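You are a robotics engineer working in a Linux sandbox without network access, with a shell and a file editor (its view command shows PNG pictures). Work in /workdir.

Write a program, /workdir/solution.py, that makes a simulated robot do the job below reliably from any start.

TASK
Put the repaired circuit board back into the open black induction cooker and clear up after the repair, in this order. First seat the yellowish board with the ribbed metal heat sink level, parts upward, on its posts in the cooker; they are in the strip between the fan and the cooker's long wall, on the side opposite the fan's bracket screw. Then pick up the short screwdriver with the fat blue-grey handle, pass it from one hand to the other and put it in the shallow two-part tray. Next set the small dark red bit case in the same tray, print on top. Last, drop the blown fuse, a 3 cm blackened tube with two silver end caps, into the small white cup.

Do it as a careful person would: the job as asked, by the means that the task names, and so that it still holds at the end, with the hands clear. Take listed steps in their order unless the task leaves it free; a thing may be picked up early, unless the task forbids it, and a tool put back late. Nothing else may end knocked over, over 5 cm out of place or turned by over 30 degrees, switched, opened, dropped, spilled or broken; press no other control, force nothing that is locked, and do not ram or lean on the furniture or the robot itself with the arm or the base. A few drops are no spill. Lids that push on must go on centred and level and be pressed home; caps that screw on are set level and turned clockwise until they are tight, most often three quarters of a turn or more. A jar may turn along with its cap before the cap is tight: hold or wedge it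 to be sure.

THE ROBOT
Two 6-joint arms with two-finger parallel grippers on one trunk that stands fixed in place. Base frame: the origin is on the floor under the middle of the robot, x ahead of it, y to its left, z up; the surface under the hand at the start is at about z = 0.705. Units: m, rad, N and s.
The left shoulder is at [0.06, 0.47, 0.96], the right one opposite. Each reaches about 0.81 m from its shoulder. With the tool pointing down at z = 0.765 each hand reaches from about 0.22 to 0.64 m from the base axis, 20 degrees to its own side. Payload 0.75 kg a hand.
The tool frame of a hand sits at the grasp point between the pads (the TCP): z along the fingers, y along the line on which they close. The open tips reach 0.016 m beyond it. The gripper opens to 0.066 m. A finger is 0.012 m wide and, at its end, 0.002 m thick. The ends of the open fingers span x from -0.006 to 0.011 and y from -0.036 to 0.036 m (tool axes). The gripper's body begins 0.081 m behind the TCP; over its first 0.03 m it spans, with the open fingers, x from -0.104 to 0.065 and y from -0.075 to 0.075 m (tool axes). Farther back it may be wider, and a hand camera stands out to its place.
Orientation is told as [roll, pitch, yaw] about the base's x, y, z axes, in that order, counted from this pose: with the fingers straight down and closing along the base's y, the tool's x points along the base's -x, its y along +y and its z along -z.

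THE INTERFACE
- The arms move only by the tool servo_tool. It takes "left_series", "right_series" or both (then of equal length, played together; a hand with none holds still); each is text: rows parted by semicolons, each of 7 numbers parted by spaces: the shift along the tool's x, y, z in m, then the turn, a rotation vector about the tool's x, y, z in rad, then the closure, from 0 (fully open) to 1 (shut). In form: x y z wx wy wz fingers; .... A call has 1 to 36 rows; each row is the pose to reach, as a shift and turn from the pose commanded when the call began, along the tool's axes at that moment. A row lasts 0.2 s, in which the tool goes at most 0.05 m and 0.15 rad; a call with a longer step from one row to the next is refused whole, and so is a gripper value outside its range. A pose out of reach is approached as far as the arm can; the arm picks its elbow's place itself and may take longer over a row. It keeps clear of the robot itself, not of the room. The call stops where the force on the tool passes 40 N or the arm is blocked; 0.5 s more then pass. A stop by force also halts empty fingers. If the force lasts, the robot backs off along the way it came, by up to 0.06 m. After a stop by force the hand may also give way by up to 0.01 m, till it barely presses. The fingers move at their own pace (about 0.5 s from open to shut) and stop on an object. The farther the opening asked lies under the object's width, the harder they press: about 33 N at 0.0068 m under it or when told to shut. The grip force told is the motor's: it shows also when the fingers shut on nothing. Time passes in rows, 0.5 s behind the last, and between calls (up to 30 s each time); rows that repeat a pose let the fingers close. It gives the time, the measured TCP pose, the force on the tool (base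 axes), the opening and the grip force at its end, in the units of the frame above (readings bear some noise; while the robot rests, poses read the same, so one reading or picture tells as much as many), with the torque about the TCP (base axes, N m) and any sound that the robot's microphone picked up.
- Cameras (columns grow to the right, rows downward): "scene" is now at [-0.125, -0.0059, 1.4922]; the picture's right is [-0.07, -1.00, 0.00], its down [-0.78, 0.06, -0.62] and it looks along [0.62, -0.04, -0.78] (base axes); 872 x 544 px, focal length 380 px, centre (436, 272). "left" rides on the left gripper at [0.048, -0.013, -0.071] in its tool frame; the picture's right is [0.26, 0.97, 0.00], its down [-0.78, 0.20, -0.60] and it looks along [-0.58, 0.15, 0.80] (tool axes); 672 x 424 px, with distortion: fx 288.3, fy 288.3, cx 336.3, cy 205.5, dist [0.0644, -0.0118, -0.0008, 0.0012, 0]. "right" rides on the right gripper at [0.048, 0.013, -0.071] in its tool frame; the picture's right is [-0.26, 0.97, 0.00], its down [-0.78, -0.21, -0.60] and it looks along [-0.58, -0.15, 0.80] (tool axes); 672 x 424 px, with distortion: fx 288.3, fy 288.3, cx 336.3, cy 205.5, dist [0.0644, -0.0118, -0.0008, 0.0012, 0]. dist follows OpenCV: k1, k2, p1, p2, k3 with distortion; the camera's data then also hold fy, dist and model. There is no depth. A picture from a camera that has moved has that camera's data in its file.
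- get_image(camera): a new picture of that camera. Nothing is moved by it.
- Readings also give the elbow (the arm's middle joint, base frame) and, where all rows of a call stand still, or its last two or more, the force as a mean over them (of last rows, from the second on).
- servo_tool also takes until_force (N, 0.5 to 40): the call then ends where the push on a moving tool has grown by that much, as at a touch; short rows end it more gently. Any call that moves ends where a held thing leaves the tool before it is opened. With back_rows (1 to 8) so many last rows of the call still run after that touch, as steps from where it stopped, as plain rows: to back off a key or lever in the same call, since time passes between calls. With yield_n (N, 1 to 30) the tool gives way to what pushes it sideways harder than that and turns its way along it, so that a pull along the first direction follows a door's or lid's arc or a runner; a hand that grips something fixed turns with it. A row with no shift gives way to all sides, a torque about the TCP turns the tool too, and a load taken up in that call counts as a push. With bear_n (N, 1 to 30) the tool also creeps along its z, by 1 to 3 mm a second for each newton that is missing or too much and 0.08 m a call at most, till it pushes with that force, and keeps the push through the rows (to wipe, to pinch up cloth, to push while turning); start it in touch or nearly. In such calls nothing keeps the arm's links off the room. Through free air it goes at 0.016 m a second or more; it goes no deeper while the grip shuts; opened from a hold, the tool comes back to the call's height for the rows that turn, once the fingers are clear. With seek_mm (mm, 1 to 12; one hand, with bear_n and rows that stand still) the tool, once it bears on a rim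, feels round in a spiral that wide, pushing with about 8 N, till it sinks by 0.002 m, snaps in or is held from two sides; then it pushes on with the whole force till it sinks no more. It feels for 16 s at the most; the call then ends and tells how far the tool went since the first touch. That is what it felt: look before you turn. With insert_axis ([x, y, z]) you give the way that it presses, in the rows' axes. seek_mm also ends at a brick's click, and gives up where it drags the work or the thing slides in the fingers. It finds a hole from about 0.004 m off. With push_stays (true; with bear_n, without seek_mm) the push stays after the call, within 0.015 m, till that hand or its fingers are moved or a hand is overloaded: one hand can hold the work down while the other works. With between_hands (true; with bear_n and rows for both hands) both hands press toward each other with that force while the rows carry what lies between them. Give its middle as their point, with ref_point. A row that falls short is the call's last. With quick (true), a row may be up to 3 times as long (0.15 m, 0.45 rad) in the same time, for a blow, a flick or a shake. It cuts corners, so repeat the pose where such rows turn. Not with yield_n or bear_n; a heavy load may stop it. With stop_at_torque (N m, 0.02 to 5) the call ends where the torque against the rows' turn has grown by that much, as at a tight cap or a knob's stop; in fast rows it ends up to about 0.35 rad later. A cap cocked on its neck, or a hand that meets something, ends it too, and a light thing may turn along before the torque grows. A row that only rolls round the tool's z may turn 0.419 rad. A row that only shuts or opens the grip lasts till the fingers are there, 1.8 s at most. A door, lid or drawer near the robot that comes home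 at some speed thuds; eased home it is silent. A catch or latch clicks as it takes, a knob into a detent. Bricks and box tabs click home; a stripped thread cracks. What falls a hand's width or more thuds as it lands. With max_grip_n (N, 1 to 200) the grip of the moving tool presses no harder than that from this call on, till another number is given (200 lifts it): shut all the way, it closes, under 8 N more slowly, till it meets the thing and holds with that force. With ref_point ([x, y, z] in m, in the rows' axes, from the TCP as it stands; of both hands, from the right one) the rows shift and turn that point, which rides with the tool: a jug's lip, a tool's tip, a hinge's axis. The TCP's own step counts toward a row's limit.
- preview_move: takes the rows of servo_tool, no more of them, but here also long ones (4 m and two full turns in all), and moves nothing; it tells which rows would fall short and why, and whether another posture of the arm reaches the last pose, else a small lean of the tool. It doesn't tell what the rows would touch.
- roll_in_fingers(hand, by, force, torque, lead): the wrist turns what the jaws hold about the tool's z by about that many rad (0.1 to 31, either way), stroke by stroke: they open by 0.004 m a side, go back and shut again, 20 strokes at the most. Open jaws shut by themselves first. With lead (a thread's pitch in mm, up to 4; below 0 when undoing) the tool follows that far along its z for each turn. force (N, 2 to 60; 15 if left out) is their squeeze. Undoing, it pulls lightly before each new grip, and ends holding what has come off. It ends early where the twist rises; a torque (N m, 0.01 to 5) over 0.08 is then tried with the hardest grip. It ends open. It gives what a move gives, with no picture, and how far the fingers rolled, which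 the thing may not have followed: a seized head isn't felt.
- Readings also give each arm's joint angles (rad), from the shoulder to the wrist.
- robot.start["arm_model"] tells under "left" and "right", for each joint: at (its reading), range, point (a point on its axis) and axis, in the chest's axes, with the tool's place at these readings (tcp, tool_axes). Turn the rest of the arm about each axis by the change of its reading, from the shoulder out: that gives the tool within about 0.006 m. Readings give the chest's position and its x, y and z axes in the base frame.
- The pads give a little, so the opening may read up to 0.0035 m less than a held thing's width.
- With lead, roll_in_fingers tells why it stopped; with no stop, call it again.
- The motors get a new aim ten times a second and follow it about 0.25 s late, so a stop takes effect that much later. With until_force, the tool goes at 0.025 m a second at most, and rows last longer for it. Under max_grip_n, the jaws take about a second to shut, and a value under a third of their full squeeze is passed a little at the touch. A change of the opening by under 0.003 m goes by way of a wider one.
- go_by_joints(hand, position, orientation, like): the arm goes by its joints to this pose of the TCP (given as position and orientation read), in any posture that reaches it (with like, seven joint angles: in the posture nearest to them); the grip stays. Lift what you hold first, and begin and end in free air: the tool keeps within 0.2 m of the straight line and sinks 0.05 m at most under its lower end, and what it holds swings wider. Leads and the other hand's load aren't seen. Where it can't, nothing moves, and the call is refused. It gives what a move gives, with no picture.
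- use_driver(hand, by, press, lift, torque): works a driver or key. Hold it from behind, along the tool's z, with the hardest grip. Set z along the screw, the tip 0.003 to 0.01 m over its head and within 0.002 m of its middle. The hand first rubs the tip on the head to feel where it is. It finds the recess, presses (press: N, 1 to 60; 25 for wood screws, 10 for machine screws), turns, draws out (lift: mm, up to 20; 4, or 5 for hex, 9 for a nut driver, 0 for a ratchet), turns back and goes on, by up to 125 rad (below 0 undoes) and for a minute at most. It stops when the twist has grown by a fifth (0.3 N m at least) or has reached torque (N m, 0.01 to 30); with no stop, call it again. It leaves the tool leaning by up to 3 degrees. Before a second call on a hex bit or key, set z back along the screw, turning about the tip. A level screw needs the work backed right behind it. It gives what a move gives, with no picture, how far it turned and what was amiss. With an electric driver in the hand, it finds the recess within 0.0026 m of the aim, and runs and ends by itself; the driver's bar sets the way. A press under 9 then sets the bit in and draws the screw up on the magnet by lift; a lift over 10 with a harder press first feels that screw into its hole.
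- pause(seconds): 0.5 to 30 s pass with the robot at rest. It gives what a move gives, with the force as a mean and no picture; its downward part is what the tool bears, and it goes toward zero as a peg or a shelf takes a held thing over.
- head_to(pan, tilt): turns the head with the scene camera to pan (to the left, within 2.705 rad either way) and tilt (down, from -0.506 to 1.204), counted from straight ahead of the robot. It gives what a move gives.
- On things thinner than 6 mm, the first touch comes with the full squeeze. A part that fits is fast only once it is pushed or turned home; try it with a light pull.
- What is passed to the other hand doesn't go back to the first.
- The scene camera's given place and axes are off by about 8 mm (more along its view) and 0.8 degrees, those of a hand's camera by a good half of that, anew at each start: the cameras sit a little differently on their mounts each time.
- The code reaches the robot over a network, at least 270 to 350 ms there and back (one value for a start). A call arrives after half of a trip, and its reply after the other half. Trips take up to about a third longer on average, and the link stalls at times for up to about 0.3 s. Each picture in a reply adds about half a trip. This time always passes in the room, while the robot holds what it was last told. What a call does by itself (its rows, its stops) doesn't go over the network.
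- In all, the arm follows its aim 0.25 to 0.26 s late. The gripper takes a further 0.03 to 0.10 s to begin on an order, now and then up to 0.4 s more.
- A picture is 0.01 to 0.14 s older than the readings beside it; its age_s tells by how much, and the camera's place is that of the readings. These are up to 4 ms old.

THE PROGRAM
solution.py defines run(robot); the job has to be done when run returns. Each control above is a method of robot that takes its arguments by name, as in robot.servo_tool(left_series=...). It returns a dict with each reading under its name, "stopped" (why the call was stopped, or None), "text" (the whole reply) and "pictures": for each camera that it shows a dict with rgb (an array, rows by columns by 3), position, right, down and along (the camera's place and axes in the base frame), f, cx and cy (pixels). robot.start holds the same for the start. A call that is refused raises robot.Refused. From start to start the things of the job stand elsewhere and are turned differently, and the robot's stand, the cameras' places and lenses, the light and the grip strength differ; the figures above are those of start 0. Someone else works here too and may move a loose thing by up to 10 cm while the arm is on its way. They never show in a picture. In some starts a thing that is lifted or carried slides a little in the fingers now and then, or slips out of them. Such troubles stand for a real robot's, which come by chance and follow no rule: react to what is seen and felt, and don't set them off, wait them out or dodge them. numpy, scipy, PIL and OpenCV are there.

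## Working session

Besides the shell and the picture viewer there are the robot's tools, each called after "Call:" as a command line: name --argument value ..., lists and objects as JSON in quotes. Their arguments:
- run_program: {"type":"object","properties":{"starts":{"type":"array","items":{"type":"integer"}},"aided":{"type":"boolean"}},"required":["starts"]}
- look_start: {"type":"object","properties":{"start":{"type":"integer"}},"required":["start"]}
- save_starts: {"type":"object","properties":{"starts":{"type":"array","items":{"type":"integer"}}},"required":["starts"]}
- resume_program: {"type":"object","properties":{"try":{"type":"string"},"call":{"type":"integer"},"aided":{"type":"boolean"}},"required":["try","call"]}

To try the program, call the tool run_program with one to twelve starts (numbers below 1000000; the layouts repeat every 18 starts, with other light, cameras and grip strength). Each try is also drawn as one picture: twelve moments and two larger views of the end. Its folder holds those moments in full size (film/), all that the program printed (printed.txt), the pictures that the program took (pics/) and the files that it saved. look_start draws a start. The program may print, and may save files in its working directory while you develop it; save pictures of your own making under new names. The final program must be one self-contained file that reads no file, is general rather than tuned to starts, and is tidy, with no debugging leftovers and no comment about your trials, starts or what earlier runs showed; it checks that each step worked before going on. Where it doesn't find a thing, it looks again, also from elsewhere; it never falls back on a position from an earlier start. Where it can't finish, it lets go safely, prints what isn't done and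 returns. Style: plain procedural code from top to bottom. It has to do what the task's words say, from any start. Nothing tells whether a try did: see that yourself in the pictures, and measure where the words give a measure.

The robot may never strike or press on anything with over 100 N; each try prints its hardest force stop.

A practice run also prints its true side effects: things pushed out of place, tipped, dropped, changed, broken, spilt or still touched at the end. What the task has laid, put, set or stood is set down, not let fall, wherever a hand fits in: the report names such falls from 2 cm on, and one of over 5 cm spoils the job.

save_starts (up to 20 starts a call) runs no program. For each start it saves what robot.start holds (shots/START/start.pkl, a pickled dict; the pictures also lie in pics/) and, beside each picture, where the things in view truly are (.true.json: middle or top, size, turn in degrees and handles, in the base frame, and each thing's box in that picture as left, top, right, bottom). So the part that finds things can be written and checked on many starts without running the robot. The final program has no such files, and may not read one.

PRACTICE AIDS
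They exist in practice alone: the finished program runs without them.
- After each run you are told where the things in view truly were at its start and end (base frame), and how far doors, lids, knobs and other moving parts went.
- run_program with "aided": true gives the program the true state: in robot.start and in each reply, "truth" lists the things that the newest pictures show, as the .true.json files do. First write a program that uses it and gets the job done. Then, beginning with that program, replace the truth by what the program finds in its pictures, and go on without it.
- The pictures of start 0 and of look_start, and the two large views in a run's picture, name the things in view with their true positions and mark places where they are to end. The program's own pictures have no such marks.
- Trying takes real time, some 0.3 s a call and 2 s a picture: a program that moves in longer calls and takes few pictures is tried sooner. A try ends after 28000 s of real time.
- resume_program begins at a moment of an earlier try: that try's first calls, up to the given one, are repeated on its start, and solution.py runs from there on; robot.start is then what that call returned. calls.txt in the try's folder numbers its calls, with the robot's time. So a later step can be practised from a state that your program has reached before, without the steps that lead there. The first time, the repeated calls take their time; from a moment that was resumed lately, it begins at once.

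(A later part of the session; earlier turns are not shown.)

Call:
run_program --starts '[351,352,353,354,355,356,357,358,359]'

```text
start 351: the program ran to its end; ended at 553 s after 195 calls; force stops 0; side effects: none; picture: runs/028_start351/film.png
truly, at the start (base frame, m): cooker circuit board middle [0.496, -0.079, 0.756], turned -116.0 degrees; cooker's board posts top [0.541, -0.035, 0.715], turned -88.0 degrees; stubby screwdriver middle [0.422, 0.168, 0.717], turned -90.0 degrees; sorting tray middle [0.478, -0.289, 0.716], turned -180.0 degrees; dark red bit case middle [0.355, -0.216, 0.713], turned 176.0 degrees; blackened fuse middle [0.43, 0.089, 0.716], turned -90.0 degrees; parts washing cup middle [0.64, 0.129, 0.73], turned -93.0 degrees; lamp shade middle [0.655, -0.292, 1.047], turned to -0.0 degrees (shut -25.0, open 25.0); red tester lead middle [0.476, -0.362, 0.734]; red-tipped tester probe middle [0.388, -0.173, 0.716], turned 3.0 degrees; black-tipped tester probe middle [0.386, -0.16, 0.716], turned 3.0 degrees; black tester lead middle [0.461, -0.373, 0.731]; flat steel bar middle [0.362, -0.172, 0.708], turned -178.0 degrees; fan motor middle [0.339, -0.37, 0.726], turned -70.0 degrees; fan bracket screw middle [0.367, -0.027, 0.729], turned -88.0 degrees; round steel tube middle [0.493, -0.394, 0.716], turned -2.0 degrees
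truly, at the end (base frame, m): cooker circuit board middle [0.542, -0.034, 0.728], turned -88.0 degrees; cooker's board posts top [0.541, -0.035, 0.715], turned -88.0 degrees; stubby screwdriver middle [0.523, -0.29, 0.717], turned -61.0 degrees; sorting tray middle [0.478, -0.289, 0.716], turned -180.0 degrees; dark red bit case middle [0.44, -0.276, 0.716], turned -90.0 degrees; blackened fuse middle [0.636, 0.129, 0.712], turned -101.0 degrees; parts washing cup middle [0.639, 0.129, 0.73], turned -93.0 degrees; cooker mains cord middle [0.342, 0.32, 0.752]; stiff wire offcut middle [0.366, 0.325, 0.755], turned -5.0 degrees; stiff wire offcut middle [0.357, 0.348, 0.753], turned -9.0 degrees; bridge rectifier middle [0.331, 0.339, 0.734], turned -119.0 degrees; stiff wire offcut middle [0.361, 0.343, 0.747], turned 128.0 degrees; turntable motor middle [0.376, 0.365, 0.757], turned -81.0 degrees; stiff wire offcut middle [0.379, 0.329, 0.757], turned 53.0 degrees; ceramic terminal middle [0.35, 0.373, 0.737], turned 143.0 degrees; relay middle [0.362, 0.315, 0.74], turned -103.0 degrees
truly, parts that move: lamp shade turns from -25 (shut) to 25 (open) degrees: -0 at the start, -0 to -0 on the way, -0 at the end; cooker fan rotor turns from 0 (shut) to 360 (open) degrees: -0 at the start, -0 to -0 on the way, 0 at the end; digital multimeter dial turns from 0 (shut) to 135 (open) degrees: -0 at the start, -0 to -0 on the way, -0 at the end; torch switch slides from 0 (shut) to 5 (open) mm: 0 at the start, 0 to 0 on the way, 0 at the end; small fan rotor turns from 0 (shut) to 360 (open) degrees: 0 at the start, 0 to 0 on the way, 0 at the end; clamp meter jaw lever turns from 0 (shut) to 24 (open) degrees: -0 at the start, -0 to -0 on the way, -0 at the end

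start 352: the program ran to its end; ended at 554 s after 196 calls; force stops 0; side effects: none; picture: runs/028_start352/film.png
truly, at the start (base frame, m): cooker circuit board middle [0.446, 0.021, 0.756], turned -116.0 degrees; cooker's board posts top [0.491, 0.065, 0.715], turned -88.0 degrees; stubby screwdriver middle [0.372, 0.268, 0.717], turned -90.0 degrees; sorting tray middle [0.45, -0.18, 0.716], turned -90.0 degrees; dark red bit case middle [0.356, -0.167, 0.713], turned 86.0 degrees; blackened fuse middle [0.38, 0.189, 0.716], turned -90.0 degrees; parts washing cup middle [0.59, 0.24, 0.73], turned -90.0 degrees; black-tipped tester probe middle [0.336, -0.06, 0.716], turned 3.0 degrees; red-tipped tester probe middle [0.338, -0.073, 0.716], turned 3.0 degrees; flat steel bar middle [0.312, -0.072, 0.708], turned -178.0 degrees; fan bracket screw middle [0.317, 0.073, 0.729], turned -88.0 degrees; cooker fan rotor middle [0.381, 0.066, 0.718], turned to -0.0 degrees (shut 0.0, open 360.0); induction cooker base middle [0.398, 0.134, 0.725], turned -88.0 degrees; fan motor middle [0.289, -0.27, 0.726], turned -70.0 degrees; digital multimeter dial middle [0.453, 0.367, 0.743], turned to -0.0 degrees (shut 0.0, open 135.0); black tester lead middle [0.411, -0.273, 0.732]
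truly, at the end (base frame, m): cooker circuit board middle [0.492, 0.064, 0.728], turned -88.0 degrees; cooker's board posts top [0.491, 0.065, 0.715], turned -88.0 degrees; stubby screwdriver middle [0.447, -0.196, 0.717], turned 169.0 degrees; sorting tray middle [0.45, -0.181, 0.716], turned -90.0 degrees; dark red bit case middle [0.452, -0.143, 0.716], turned 180.0 degrees; blackened fuse middle [0.589, 0.243, 0.712], turned -9.0 degrees; parts washing cup middle [0.59, 0.24, 0.73], turned -90.0 degrees; cooker mains cord middle [0.292, 0.42, 0.752]; stiff wire offcut middle [0.316, 0.425, 0.755], turned -5.0 degrees; stiff wire offcut middle [0.329, 0.429, 0.757], turned 53.0 degrees; relay middle [0.312, 0.415, 0.74], turned -103.0 degrees; stiff wire offcut middle [0.307, 0.448, 0.753], turned -9.0 degrees; stiff wire offcut middle [0.311, 0.443, 0.747], turned 128.0 degrees; bridge rectifier middle [0.281, 0.439, 0.734], turned -119.0 degrees; fan motor middle [0.289, -0.27, 0.726], turned -70.0 degrees; turntable motor middle [0.326, 0.465, 0.757], turned -81.0 degrees
truly, parts that move: cooker fan rotor turns from 0 (shut) to 360 (open) degrees: -0 at the start, -0 to -0 on the way, -0 at the end; digital multimeter dial turns from 0 (shut) to 135 (open) degrees: -0 at the start, -0 to -0 on the way, -0 at the end; torch switch slides from 0 (shut) to 5 (open) mm: 0 at the start, 0 to 0 on the way, 0 at the end; clamp meter jaw lever turns from 0 (shut) to 24 (open) degrees: -0 at the start, -0 to -0 on the way, -0 at the end; small fan rotor turns from 0 (shut) to 360 (open) degrees: 0 at the start, 0 to 0 on the way, 0 at the end

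start 353: the program ran to its end; ended at 550 s after 196 calls; force stops 0; side effects: none; picture: runs/028_start353/film.png
truly, at the start (base frame, m): cooker circuit board middle [0.496, -0.079, 0.756], turned -116.0 degrees; stubby screwdriver middle [0.422, 0.168, 0.717], turned -90.0 degrees; sorting tray middle [0.513, -0.287, 0.716], turned -6.0 degrees; dark red bit case middle [0.347, -0.247, 0.713], turned 56.0 degrees; blackened fuse middle [0.43, 0.089, 0.716], turned -90.0 degrees; parts washing cup middle [0.642, 0.121, 0.73], turned 172.0 degrees; fan bracket screw middle [0.367, -0.027, 0.729], turned -88.0 degrees; red-tipped tester probe middle [0.388, -0.173, 0.716], turned 3.0 degrees; lamp shade middle [0.655, -0.292, 1.047], turned to -0.0 degrees (shut -25.0, open 25.0); induction cooker base middle [0.448, 0.034, 0.725], turned -88.0 degrees; black-tipped tester probe middle [0.386, -0.16, 0.716], turned 3.0 degrees; flat steel bar middle [0.362, -0.172, 0.708], turned -178.0 degrees; cooker fan rotor middle [0.431, -0.034, 0.718], turned to -0.0 degrees (shut 0.0, open 360.0); red meter probe middle [0.369, 0.255, 0.71], turned 176.0 degrees; cooker mains cord middle [0.342, 0.32, 0.752]; stiff wire offcut middle [0.366, 0.325, 0.755], turned -5.0 degrees
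truly, at the end (base frame, m): cooker circuit board middle [0.543, -0.034, 0.728], turned -88.0 degrees; cooker's board posts top [0.542, -0.036, 0.715], turned -88.0 degrees; stubby screwdriver middle [0.561, -0.288, 0.717], turned 66.0 degrees; sorting tray middle [0.511, -0.286, 0.716], turned -5.0 degrees; dark red bit case middle [0.475, -0.283, 0.716], turned -5.0 degrees; blackened fuse middle [0.645, 0.12, 0.712], turned -55.0 degrees; parts washing cup middle [0.64, 0.121, 0.73], turned 172.0 degrees; cooker mains cord middle [0.343, 0.32, 0.752]; stiff wire offcut middle [0.357, 0.348, 0.753], turned -9.0 degrees; stiff wire offcut middle [0.366, 0.325, 0.755], turned -5.0 degrees; stiff wire offcut middle [0.361, 0.343, 0.747], turned 128.0 degrees; bridge rectifier middle [0.331, 0.339, 0.734], turned -119.0 degrees; turntable motor middle [0.376, 0.365, 0.757], turned -81.0 degrees; stiff wire offcut middle [0.379, 0.329, 0.757], turned 53.0 degrees; ceramic terminal middle [0.35, 0.373, 0.737], turned 143.0 degrees; relay middle [0.362, 0.315, 0.74], turned -103.0 degrees
truly, parts that move: lamp shade turns from -25 (shut) to 25 (open) degrees: -0 at the start, -0 to -0 on the way, -0 at the end; cooker fan rotor turns from 0 (shut) to 360 (open) degrees: -0 at the start, -0 to -0 on the way, 0 at the end; digital multimeter dial turns from 0 (shut) to 135 (open) degrees: -0 at the start, -0 to -0 on the way, -0 at the end; torch switch slides from 0 (shut) to 5 (open) mm: 0 at the start, 0 to 0 on the way, 0 at the end; lamp switch slides from 0 (shut) to 8 (open) mm: 8 at the start, 8 to 8 on the way, 8 at the end; small fan rotor turns from 0 (shut) to 360 (open) degrees: 0 at the start, 0 to 0 on the way, 0 at the end; clamp meter jaw lever turns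 from 0 (shut) to 24 (open) degrees: -0 at the start, -0 to -0 on the way, -0 at the end

start 354: the program ran to its end; ended at 657 s after 208 calls; force stops 0; side effects: none; picture: runs/028_start354/film.png
truly, at the start (base frame, m): cooker circuit board middle [0.496, -0.029, 0.756], turned -116.0 degrees; cooker's board posts top [0.541, 0.015, 0.715], turned -88.0 degrees; stubby screwdriver middle [0.421, 0.218, 0.717], turned -90.0 degrees; sorting tray middle [0.551, -0.209, 0.716], turned -2.0 degrees; dark red bit case middle [0.394, -0.218, 0.713], turned -138.0 degrees; blackened fuse middle [0.43, 0.139, 0.716], turned -90.0 degrees; parts washing cup middle [0.64, 0.19, 0.73], turned -90.0 degrees; lamp shade middle [0.655, -0.242, 1.047], turned to -0.0 degrees (shut -25.0, open 25.0); red-tipped tester probe middle [0.388, -0.123, 0.716], turned 3.0 degrees; black-tipped tester probe middle [0.386, -0.11, 0.716], turned 3.0 degrees; fan motor middle [0.339, -0.319, 0.726], turned -70.0 degrees; flat steel bar middle [0.362, -0.122, 0.708], turned -178.0 degrees; black tester lead middle [0.461, -0.323, 0.731]; red tester lead middle [0.477, -0.312, 0.729]; fan bracket screw middle [0.367, 0.023, 0.729], turned -88.0 degrees; round steel tube middle [0.493, -0.344, 0.716], turned -2.0 degrees
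truly, at the end (base frame, m): cooker circuit board middle [0.543, 0.016, 0.728], turned -88.0 degrees; cooker's board posts top [0.542, 0.014, 0.715], turned -88.0 degrees; stubby screwdriver middle [0.582, -0.206, 0.717], turned -110.0 degrees; sorting tray middle [0.551, -0.207, 0.716], turned -1.0 degrees; dark red bit case middle [0.519, -0.203, 0.716], turned 179.0 degrees; blackened fuse middle [0.635, 0.196, 0.712], turned 17.0 degrees; parts washing cup middle [0.637, 0.192, 0.73], turned -88.0 degrees; cooker mains cord middle [0.342, 0.37, 0.752]; stiff wire offcut middle [0.366, 0.375, 0.755], turned -5.0 degrees; stiff wire offcut middle [0.357, 0.399, 0.753], turned -9.0 degrees; stiff wire offcut middle [0.379, 0.379, 0.757], turned 53.0 degrees; bridge rectifier middle [0.33, 0.389, 0.734], turned -119.0 degrees; stiff wire offcut middle [0.361, 0.393, 0.747], turned 128.0 degrees; relay middle [0.362, 0.365, 0.74], turned -103.0 degrees; turntable motor middle [0.376, 0.415, 0.757], turned -81.0 degrees; fan motor middle [0.339, -0.319, 0.726], turned -70.0 degrees
truly, parts that move: lamp shade turns from -25 (shut) to 25 (open) degrees: -0 at the start, -0 to -0 on the way, -0 at the end; cooker fan rotor turns from 0 (shut) to 360 (open) degrees: -0 at the start, -0 to -0 on the way, 0 at the end; digital multimeter dial turns from 0 (shut) to 135 (open) degrees: -0 at the start, -0 to -0 on the way, -0 at the end; torch switch slides from 0 (shut) to 5 (open) mm: 0 at the start, 0 to 0 on the way, 0 at the end; small fan rotor turns from 0 (shut) to 360 (open) degrees: 0 at the start, 0 to 0 on the way, 0 at the end; needle multimeter dial turns from 0 (shut) to 80 (open) degrees: 0 at the start, 0 to 0 on the way, 0 at the end
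A setback in passing the screwdriver into the tray: the screwdriver slipped out of the left hand.

start 355: the program ran to its end; ended at 533 s after 189 calls; force stops 0; side effects: none; picture: runs/028_start355/film.png
truly, at the start (base frame, m): cooker circuit board middle [0.446, 0.021, 0.756], turned -116.0 degrees; stubby screwdriver middle [0.371, 0.268, 0.717], turned -90.0 degrees; sorting tray middle [0.459, -0.177, 0.716], turned -1.0 degrees; dark red bit case middle [0.282, -0.162, 0.713], turned 91.0 degrees; blackened fuse middle [0.38, 0.189, 0.716], turned -90.0 degrees; parts washing cup middle [0.59, 0.24, 0.73], turned -90.0 degrees; induction cooker base middle [0.398, 0.134, 0.725], turned -88.0 degrees; lamp shade middle [0.605, -0.192, 1.047], turned to -0.0 degrees (shut -25.0, open 25.0); digital multimeter dial middle [0.453, 0.367, 0.743], turned to -0.0 degrees (shut 0.0, open 135.0); cooker fan rotor middle [0.381, 0.066, 0.718], turned to -0.0 degrees (shut 0.0, open 360.0); red meter probe middle [0.319, 0.355, 0.71], turned 176.0 degrees; digital multimeter middle [0.469, 0.383, 0.743], turned 6.0 degrees; black meter probe middle [0.324, 0.364, 0.71], turned 174.0 degrees; stiff wire offcut middle [0.316, 0.425, 0.755], turned -5.0 degrees; red meter lead middle [0.439, 0.432, 0.77]; capacitor middle [0.342, 0.415, 0.737], turned 105.0 degrees
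truly, at the end (base frame, m): cooker circuit board middle [0.492, 0.063, 0.728], turned -88.0 degrees; cooker's board posts top [0.492, 0.065, 0.715], turned -88.0 degrees; stubby screwdriver middle [0.502, -0.173, 0.717], turned 71.0 degrees; sorting tray middle [0.457, -0.176, 0.716], turned -1.0 degrees; dark red bit case middle [0.422, -0.171, 0.716], turned 179.0 degrees; blackened fuse middle [0.597, 0.245, 0.712], turned -49.0 degrees; parts washing cup middle [0.59, 0.24, 0.73], turned -90.0 degrees; cooker mains cord middle [0.292, 0.42, 0.752]; stiff wire offcut middle [0.316, 0.425, 0.755], turned -5.0 degrees; stiff wire offcut middle [0.329, 0.429, 0.757], turned 53.0 degrees; relay middle [0.312, 0.415, 0.74], turned -103.0 degrees; stiff wire offcut middle [0.307, 0.449, 0.753], turned -9.0 degrees; stiff wire offcut middle [0.311, 0.443, 0.747], turned 128.0 degrees; fan motor middle [0.289, -0.269, 0.726], turned -70.0 degrees; bridge rectifier middle [0.28, 0.439, 0.734], turned -119.0 degrees; turntable motor middle [0.326, 0.465, 0.757], turned -81.0 degrees
truly, parts that move: lamp shade turns from -25 (shut) to 25 (open) degrees: -0 at the start, -0 to -0 on the way, -0 at the end; digital multimeter dial turns from 0 (shut) to 135 (open) degrees: -0 at the start, -0 to -0 on the way, -0 at the end; cooker fan rotor turns from 0 (shut) to 360 (open) degrees: -0 at the start, -0 to -0 on the way, -0 at the end; torch switch slides from 0 (shut) to 5 (open) mm: 0 at the start, 0 to 0 on the way, 0 at the end; clamp meter jaw lever turns from 0 (shut) to 24 (open) degrees: -0 at the start, -0 to -0 on the way, -0 at the end; lamp switch slides from 0 (shut) to 8 (open) mm: 8 at the start, 8 to 8 on the way, 8 at the end; small fan rotor turns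 from 0 (shut) to 360 (open) degrees: 0 at the start, 0 to 0 on the way, 0 at the end

start 356: the program ran to its end; ended at 713 s after 271 calls; force stops 0; side effects: none; picture: runs/028_start356/film.png
truly, at the start (base frame, m): cooker circuit board middle [0.446, -0.029, 0.756], turned -116.0 degrees; stubby screwdriver middle [0.372, 0.218, 0.717], turned -90.0 degrees; sorting tray middle [0.48, -0.205, 0.716], turned 87.0 degrees; dark red bit case middle [0.318, -0.2, 0.713], turned -21.0 degrees; blackened fuse middle [0.38, 0.139, 0.716], turned -90.0 degrees; parts washing cup middle [0.591, 0.16, 0.73], turned 85.0 degrees; lamp shade middle [0.605, -0.242, 1.047], turned to -0.0 degrees (shut -25.0, open 25.0); fan bracket screw middle [0.317, 0.023, 0.729], turned -88.0 degrees; induction cooker base middle [0.398, 0.084, 0.725], turned -88.0 degrees; cooker fan rotor middle [0.381, 0.016, 0.718], turned to -0.0 degrees (shut 0.0, open 360.0); red-tipped tester probe middle [0.338, -0.123, 0.716], turned 3.0 degrees; black-tipped tester probe middle [0.336, -0.11, 0.716], turned 3.0 degrees; flat steel bar middle [0.312, -0.122, 0.708], turned -178.0 degrees; digital multimeter dial middle [0.453, 0.317, 0.743], turned to -0.0 degrees (shut 0.0, open 135.0); red meter probe middle [0.319, 0.305, 0.71], turned 176.0 degrees; black meter probe middle [0.324, 0.313, 0.71], turned 174.0 degrees
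truly, at the end (base frame, m): cooker circuit board middle [0.492, 0.015, 0.728], turned -88.0 degrees; cooker's board posts top [0.492, 0.014, 0.715], turned -88.0 degrees; stubby screwdriver middle [0.48, -0.195, 0.717], turned 30.0 degrees; sorting tray middle [0.469, -0.225, 0.716], turned 88.0 degrees; dark red bit case middle [0.466, -0.263, 0.716], turned 170.0 degrees; blackened fuse middle [0.595, 0.151, 0.712], turned 22.0 degrees; parts washing cup middle [0.591, 0.16, 0.73], turned 85.0 degrees; cooker mains cord middle [0.292, 0.37, 0.752]; stiff wire offcut middle [0.316, 0.375, 0.755], turned -5.0 degrees; stiff wire offcut middle [0.329, 0.379, 0.757], turned 53.0 degrees; stiff wire offcut middle [0.307, 0.398, 0.753], turned -9.0 degrees; stiff wire offcut middle [0.311, 0.393, 0.747], turned 128.0 degrees; turntable motor middle [0.326, 0.415, 0.757], turned -81.0 degrees; relay middle [0.312, 0.365, 0.74], turned -103.0 degrees; bridge rectifier middle [0.281, 0.389, 0.734], turned -119.0 degrees; fan motor middle [0.289, -0.32, 0.726], turned -70.0 degrees
truly, parts that move: lamp shade turns from -25 (shut) to 25 (open) degrees: -0 at the start, -0 to -0 on the way, -0 at the end; cooker fan rotor turns from 0 (shut) to 360 (open) degrees: -0 at the start, -0 to 0.1 on the way, 0 at the end; digital multimeter dial turns from 0 (shut) to 135 (open) degrees: -0 at the start, -0 to -0 on the way, -0 at the end; torch switch slides from 0 (shut) to 5 (open) mm: 0 at the start, 0 to 0 on the way, 0 at the end; small fan rotor turns from 0 (shut) to 360 (open) degrees: 0 at the start, 0 to 0 on the way, 0 at the end; clamp meter jaw lever turns from 0 (shut) to 24 (open) degrees: -0 at the start, -0 to -0 on the way, -0 at the end; clamp meter dial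 turns from 0 (shut) to 120 (open) degrees: 0 at the start, 0 to 0 on the way, 0 at the end

start 357: the program ran to its end; ended at 557 s after 190 calls; force stops 0; side effects: none; picture: runs/028_start357/film.png
truly, at the start (base frame, m): cooker circuit board middle [0.446, 0.021, 0.756], turned -116.0 degrees; cooker's board posts top [0.491, 0.065, 0.715], turned -88.0 degrees; stubby screwdriver middle [0.372, 0.268, 0.717], turned -90.0 degrees; sorting tray middle [0.447, -0.175, 0.716], turned -178.0 degrees; dark red bit case middle [0.291, -0.121, 0.713], turned -21.0 degrees; blackened fuse middle [0.38, 0.189, 0.716], turned -90.0 degrees; parts washing cup middle [0.59, 0.24, 0.73], turned -90.0 degrees; red-tipped tester probe middle [0.338, -0.073, 0.716], turned 3.0 degrees; black-tipped tester probe middle [0.336, -0.06, 0.716], turned 3.0 degrees; flat steel bar middle [0.312, -0.072, 0.708], turned -178.0 degrees; lamp shade middle [0.605, -0.192, 1.047], turned to -0.0 degrees (shut -25.0, open 25.0); red tester lead middle [0.426, -0.262, 0.734]; fan motor middle [0.289, -0.27, 0.726], turned -70.0 degrees; black tester lead middle [0.411, -0.273, 0.731]; fan bracket screw middle [0.317, 0.073, 0.729], turned -88.0 degrees; cooker fan rotor middle [0.381, 0.066, 0.718], turned to -0.0 degrees (shut 0.0, open 360.0)
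truly, at the end (base frame, m): cooker circuit board middle [0.492, 0.063, 0.728], turned -88.0 degrees; cooker's board posts top [0.492, 0.064, 0.715], turned -88.0 degrees; stubby screwdriver middle [0.5, -0.172, 0.717], turned 76.0 degrees; sorting tray middle [0.445, -0.174, 0.716], turned -178.0 degrees; dark red bit case middle [0.411, -0.173, 0.716], turned 62.0 degrees; blackened fuse middle [0.589, 0.239, 0.712], turned -16.0 degrees; parts washing cup middle [0.59, 0.24, 0.73], turned -90.0 degrees; cooker mains cord middle [0.292, 0.42, 0.752]; stiff wire offcut middle [0.316, 0.425, 0.755], turned -5.0 degrees; stiff wire offcut middle [0.329, 0.429, 0.757], turned 53.0 degrees; relay middle [0.312, 0.415, 0.74], turned -103.0 degrees; stiff wire offcut middle [0.307, 0.448, 0.753], turned -9.0 degrees; stiff wire offcut middle [0.311, 0.443, 0.747], turned 128.0 degrees; turntable motor middle [0.326, 0.465, 0.757], turned -81.0 degrees; bridge rectifier middle [0.281, 0.439, 0.734], turned -119.0 degrees; fan motor middle [0.289, -0.27, 0.726], turned -70.0 degrees
truly, parts that move: lamp shade turns from -25 (shut) to 25 (open) degrees: -0 at the start, -0 to -0 on the way, -0 at the end; cooker fan rotor turns from 0 (shut) to 360 (open) degrees: -0 at the start, -0 to 0.1 on the way, 0.1 at the end; torch switch slides from 0 (shut) to 5 (open) mm: 0 at the start, 0 to 0 on the way, 0 at the end; clamp meter jaw lever turns from 0 (shut) to 24 (open) degrees: -0 at the start, -0 to -0 on the way, -0 at the end; digital multimeter dial turns from 0 (shut) to 135 (open) degrees: -0 at the start, -0 to -0 on the way, -0 at the end; lamp switch slides from 0 (shut) to 8 (open) mm: 8 at the start, 8 to 8 on the way, 8 at the end; small fan rotor turns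 from 0 (shut) to 360 (open) degrees: 0 at the start, 0 to 0 on the way, 0 at the end

start 358: the program ran to its end; ended at 544 s after 179 calls; force stops 0; side effects: none; picture: runs/028_start358/film.png
truly, at the start (base frame, m): cooker circuit board middle [0.496, -0.079, 0.756], turned -116.0 degrees; stubby screwdriver middle [0.422, 0.168, 0.717], turned -90.0 degrees; sorting tray middle [0.482, -0.283, 0.716], turned 169.0 degrees; dark red bit case middle [0.344, -0.236, 0.713], turned -26.0 degrees; blackened fuse middle [0.43, 0.089, 0.716], turned -90.0 degrees; parts washing cup middle [0.64, 0.14, 0.73], turned -90.0 degrees; red-tipped tester probe middle [0.388, -0.173, 0.716], turned 3.0 degrees; black-tipped tester probe middle [0.386, -0.16, 0.716], turned 3.0 degrees; flat steel bar middle [0.362, -0.172, 0.708], turned -178.0 degrees; lamp shade middle [0.655, -0.292, 1.047], turned to -0.0 degrees (shut -25.0, open 25.0); fan bracket screw middle [0.367, -0.027, 0.729], turned -88.0 degrees; cooker fan rotor middle [0.431, -0.034, 0.718], turned to -0.0 degrees (shut 0.0, open 360.0); fan motor middle [0.339, -0.37, 0.726], turned -70.0 degrees; red tester lead middle [0.476, -0.362, 0.733]; black tester lead middle [0.461, -0.373, 0.731]; cooker mains cord middle [0.342, 0.32, 0.752]
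truly, at the end (base frame, m): cooker circuit board middle [0.542, -0.034, 0.728], turned -89.0 degrees; cooker's board posts top [0.541, -0.035, 0.715], turned -88.0 degrees; stubby screwdriver middle [0.528, -0.291, 0.717], turned -69.0 degrees; sorting tray middle [0.482, -0.283, 0.716], turned 169.0 degrees; dark red bit case middle [0.447, -0.272, 0.716], turned 79.0 degrees; blackened fuse middle [0.63, 0.14, 0.712], turned -81.0 degrees; parts washing cup middle [0.638, 0.14, 0.73], turned -91.0 degrees; cooker mains cord middle [0.342, 0.32, 0.752]; stiff wire offcut middle [0.357, 0.348, 0.753], turned -9.0 degrees; stiff wire offcut middle [0.366, 0.325, 0.755], turned -5.0 degrees; stiff wire offcut middle [0.361, 0.343, 0.747], turned 128.0 degrees; turntable motor middle [0.376, 0.365, 0.757], turned -81.0 degrees; bridge rectifier middle [0.331, 0.339, 0.734], turned -119.0 degrees; stiff wire offcut middle [0.379, 0.329, 0.757], turned 53.0 degrees; ceramic terminal middle [0.35, 0.373, 0.737], turned 143.0 degrees; relay middle [0.362, 0.315, 0.74], turned -103.0 degrees
truly, parts that move: lamp shade turns from -25 (shut) to 25 (open) degrees: -0 at the start, -0 to -0 on the way, -0 at the end; cooker fan rotor turns from 0 (shut) to 360 (open) degrees: -0 at the start, -0 to -0 on the way, -0 at the end; digital multimeter dial turns from 0 (shut) to 135 (open) degrees: -0 at the start, -0 to -0 on the way, -0 at the end; torch switch slides from 0 (shut) to 5 (open) mm: 0 at the start, 0 to 0 on the way, 0 at the end; small fan rotor turns from 0 (shut) to 360 (open) degrees: 0 at the start, 0 to 0 on the way, 0 at the end

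start 359: the program ran to its end; ended at 557 s after 199 calls; force stops 0; side effects: none; picture: runs/028_start359/film.png
truly, at the start (base frame, m): cooker circuit board middle [0.496, 0.021, 0.756], turned -116.0 degrees; cooker's board posts top [0.541, 0.065, 0.715], turned -88.0 degrees; stubby screwdriver middle [0.422, 0.268, 0.717], turned -90.0 degrees; sorting tray middle [0.561, -0.162, 0.716], turned -102.0 degrees; dark red bit case middle [0.458, -0.132, 0.713], turned -101.0 degrees; blackened fuse middle [0.43, 0.189, 0.716], turned -90.0 degrees; parts washing cup middle [0.64, 0.24, 0.73], turned -90.0 degrees; red-tipped tester probe middle [0.388, -0.073, 0.716], turned 3.0 degrees; black-tipped tester probe middle [0.386, -0.06, 0.716], turned 3.0 degrees; fan bracket screw middle [0.367, 0.073, 0.729], turned -88.0 degrees; fan motor middle [0.339, -0.27, 0.726], turned -70.0 degrees; black tester lead middle [0.461, -0.273, 0.731]; flat steel bar middle [0.362, -0.072, 0.708], turned -178.0 degrees; red tester lead middle [0.476, -0.262, 0.729]; lamp shade middle [0.655, -0.192, 1.047], turned to -0.0 degrees (shut -25.0, open 25.0); induction cooker base middle [0.448, 0.134, 0.725], turned -88.0 degrees
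truly, at the end (base frame, m): cooker circuit board middle [0.541, 0.063, 0.728], turned -89.0 degrees; cooker's board posts top [0.541, 0.065, 0.715], turned -88.0 degrees; stubby screwdriver middle [0.561, -0.197, 0.717], turned 16.0 degrees; sorting tray middle [0.561, -0.162, 0.716], turned -102.0 degrees; dark red bit case middle [0.569, -0.126, 0.716], turned -10.0 degrees; blackened fuse middle [0.643, 0.24, 0.712], turned -91.0 degrees; parts washing cup middle [0.64, 0.24, 0.73], turned -90.0 degrees; cooker mains cord middle [0.342, 0.42, 0.752]; stiff wire offcut middle [0.366, 0.425, 0.755], turned -5.0 degrees; relay middle [0.362, 0.415, 0.74], turned -103.0 degrees; bridge rectifier middle [0.331, 0.439, 0.734], turned -119.0 degrees; stiff wire offcut middle [0.357, 0.448, 0.753], turned -9.0 degrees; stiff wire offcut middle [0.379, 0.429, 0.757], turned 53.0 degrees; stiff wire offcut middle [0.361, 0.443, 0.747], turned 128.0 degrees; fan motor middle [0.339, -0.27, 0.726], turned -70.0 degrees; turntable motor middle [0.376, 0.465, 0.757], turned -81.0 degrees
truly, parts that move: lamp shade turns from -25 (shut) to 25 (open) degrees: -0 at the start, -0 to -0 on the way, -0 at the end; digital multimeter dial turns from 0 (shut) to 135 (open) degrees: -0 at the start, -0 to -0 on the way, -0 at the end; cooker fan rotor turns from 0 (shut) to 360 (open) degrees: -0 at the start, -0 to -0 on the way, -0 at the end; torch switch slides from 0 (shut) to 5 (open) mm: 0 at the start, 0 to 0 on the way, 0 at the end; clamp meter jaw lever turns from 0 (shut) to 24 (open) degrees: -0 at the start, -0 to -0 on the way, -0 at the end; lamp switch slides from 0 (shut) to 8 (open) mm: 8 at the start, 8 to 8 on the way, 8 at the end; small fan rotor turns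 from 0 (shut) to 360 (open) degrees: 0 at the start, 0 to 0 on the way, 0 at the end
```

```bash
cd /workdir; cut -c1-170 runs/028_start356/calls.txt | sed -n '75,275p' | awk '{print substr($0,1,130)}' | head -60; ls runs/028_start356/pics | grep png | tr '\n' ' '; ls runs/028_start356/film
```

```text
75 177.8 s servo_tool
76 179.2 s pause
77 179.5 s get_image
78 183.6 s servo_tool
79 186.7 s servo_tool
80 188.3 s servo_tool
81 190.3 s servo_tool
82 192.3 s servo_tool
83 194.1 s servo_tool
84 194.4 s get_image
85 203.5 s servo_tool
86 203.9 s get_image
87 217.2 s servo_tool
88 217.5 s get_image
89 223.5 s servo_tool
90 223.9 s get_image
91 241.6 s servo_tool
92 244.9 s servo_tool
93 245.2 s get_image
94 256.8 s servo_tool
95 257.2 s get_image
96 270.0 s servo_tool
97 270.4 s get_image
98 273.6 s servo_tool
99 274.8 s servo_tool
100 276.3 s servo_tool
101 277.4 s servo_tool
102 278.5 s servo_tool
103 279.6 s servo_tool
104 280.7 s servo_tool
105 281.8 s servo_tool
106 283.4 s servo_tool
107 285.0 s servo_tool
108 287.0 s servo_tool
109 290.5 s servo_tool
110 292.2 s servo_tool
111 294.4 s servo_tool
112 296.5 s servo_tool
113 300.9 s servo_tool
114 305.3 s servo_tool
115 307.0 s servo_tool
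116 308.7 s servo_tool
117 309.7 s servo_tool
118 310.9 s servo_tool
119 311.9 s servo_tool
120 313.1 s servo_tool
121 314.2 s servo_tool
122 316.2 s servo_tool
123 318.7 s servo_tool
124 321.0 s servo_tool
125 334.6 s servo_tool
126 335.0 s get_image
127 337.2 s servo_tool
128 338.3 s servo_tool
129 339.8 s servo_tool
130 340.9 s servo_tool
131 341.9 s servo_tool
132 343.2 s servo_tool
133 344.3 s servo_tool
134 345.4 s servo_tool
000_left.png 000_right.png 000_scene.png 007_scene.png 010_left.png 012_left.png 015_left.png 017_left.png 020_left.png 022_left.png 025_left.png 029_right.png 031_right.png 034_right.png 036_right.png 039_right.png 041_right.png 044_right.png 049_right.png 052_right.png 055_right.png 073_right.png 082_right.png 088_right.png 096_right.png 104_right.png 107_right.png 110_right.png 112_right.png 116_left.png 119_left.png 121_left.png 154_right.png 171_right.png 174_right.png 176_right.png 178_right.png 181_right.png 190_right.png 202_right.png 205_right.png 207_right.png 210_right.png 212_right.png 214_right.png 216_right.png 225_right.png 242_right.png 244_right.png 247_right.png 249_right.png 251_right.png 264_right.png 275_right.png 278_right.png 282_left.png 284_left.png 286_left.png 289_left.png 291_left.png 299_left.png 309_left.png 311_left.png 00_0s.png
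01_25s.png
02_63s.png
03_106s.png
04_143s.png
05_178s.png
06_217s.png
07_291s.png
08_372s.png
09_481s.png
10_597s.png
11_713s.png
```

View /workdir/runs/028_start356/film.png

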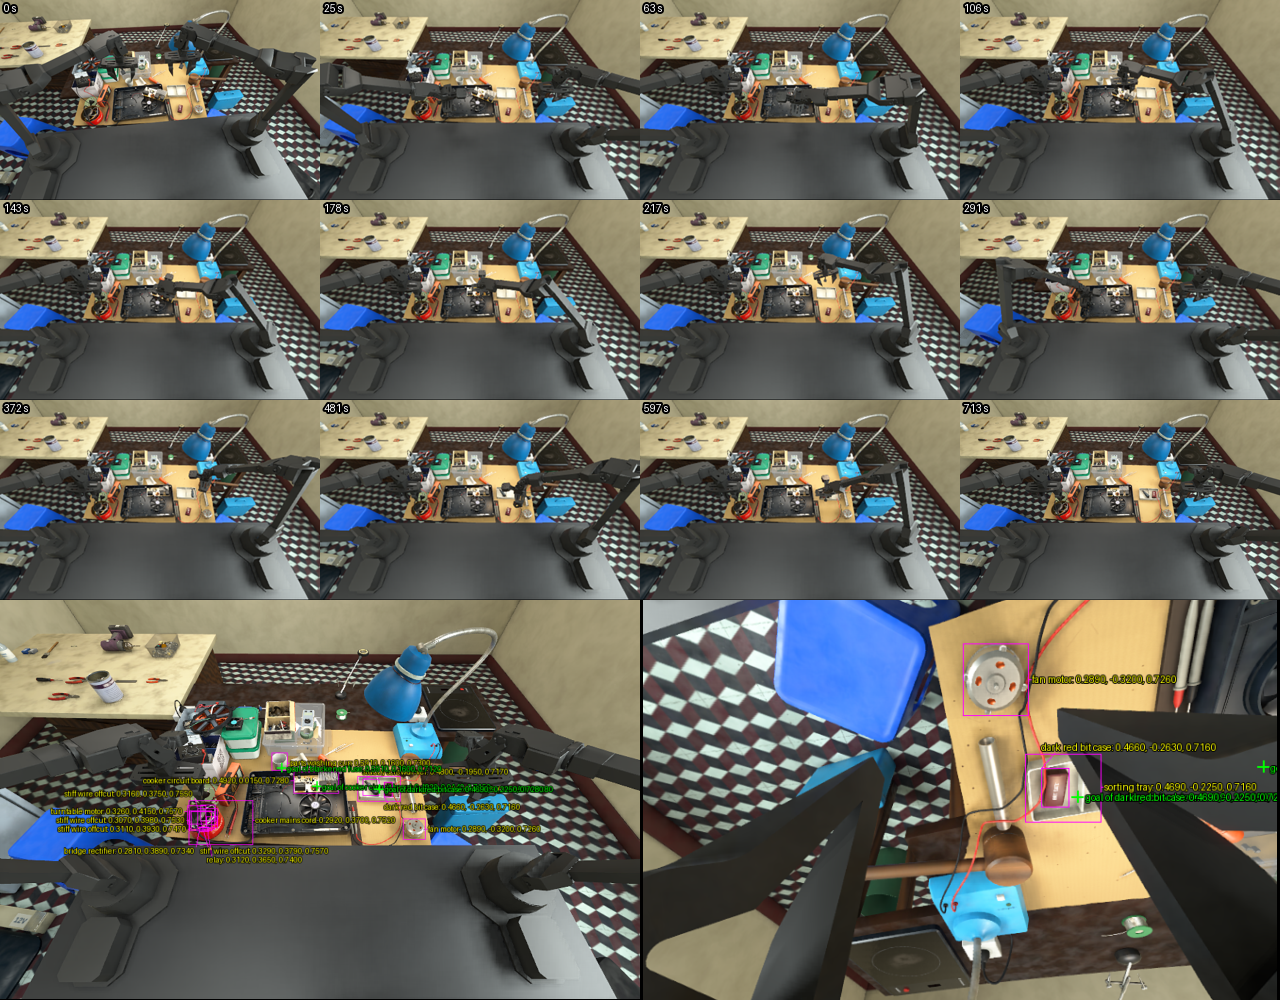

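```bash
cd /workdir; cat > dev/m4.py <<'E'
import sys,cv2,numpy as np,glob
d=sys.argv[1]; ids=sys.argv[2:]
T=[]
for i in ids:
    f=glob.glob('%s/pics/%s_*.png'%(d,i))[0]
    im=cv2.resize(cv2.imread(f),(448,283),interpolation=cv2.INTER_AREA); cv2.putText(im,i,(3,16),0,0.6,(0,255,255),2); T.append(im)
while len(T)%4: T.append(T[0]*0)
cv2.imwrite('/workdir/dev/v.png',np.vstack([np.hstack(T[i:i+4]) for i in range(0,len(T),4)]))
E
python dev/m4.py runs/028_start356 112 154 171 174 176 178 181 190 202 205 207 210 212 214 216 225 242 244 247 249 251 264 275 278
```

```text
(no output)
```

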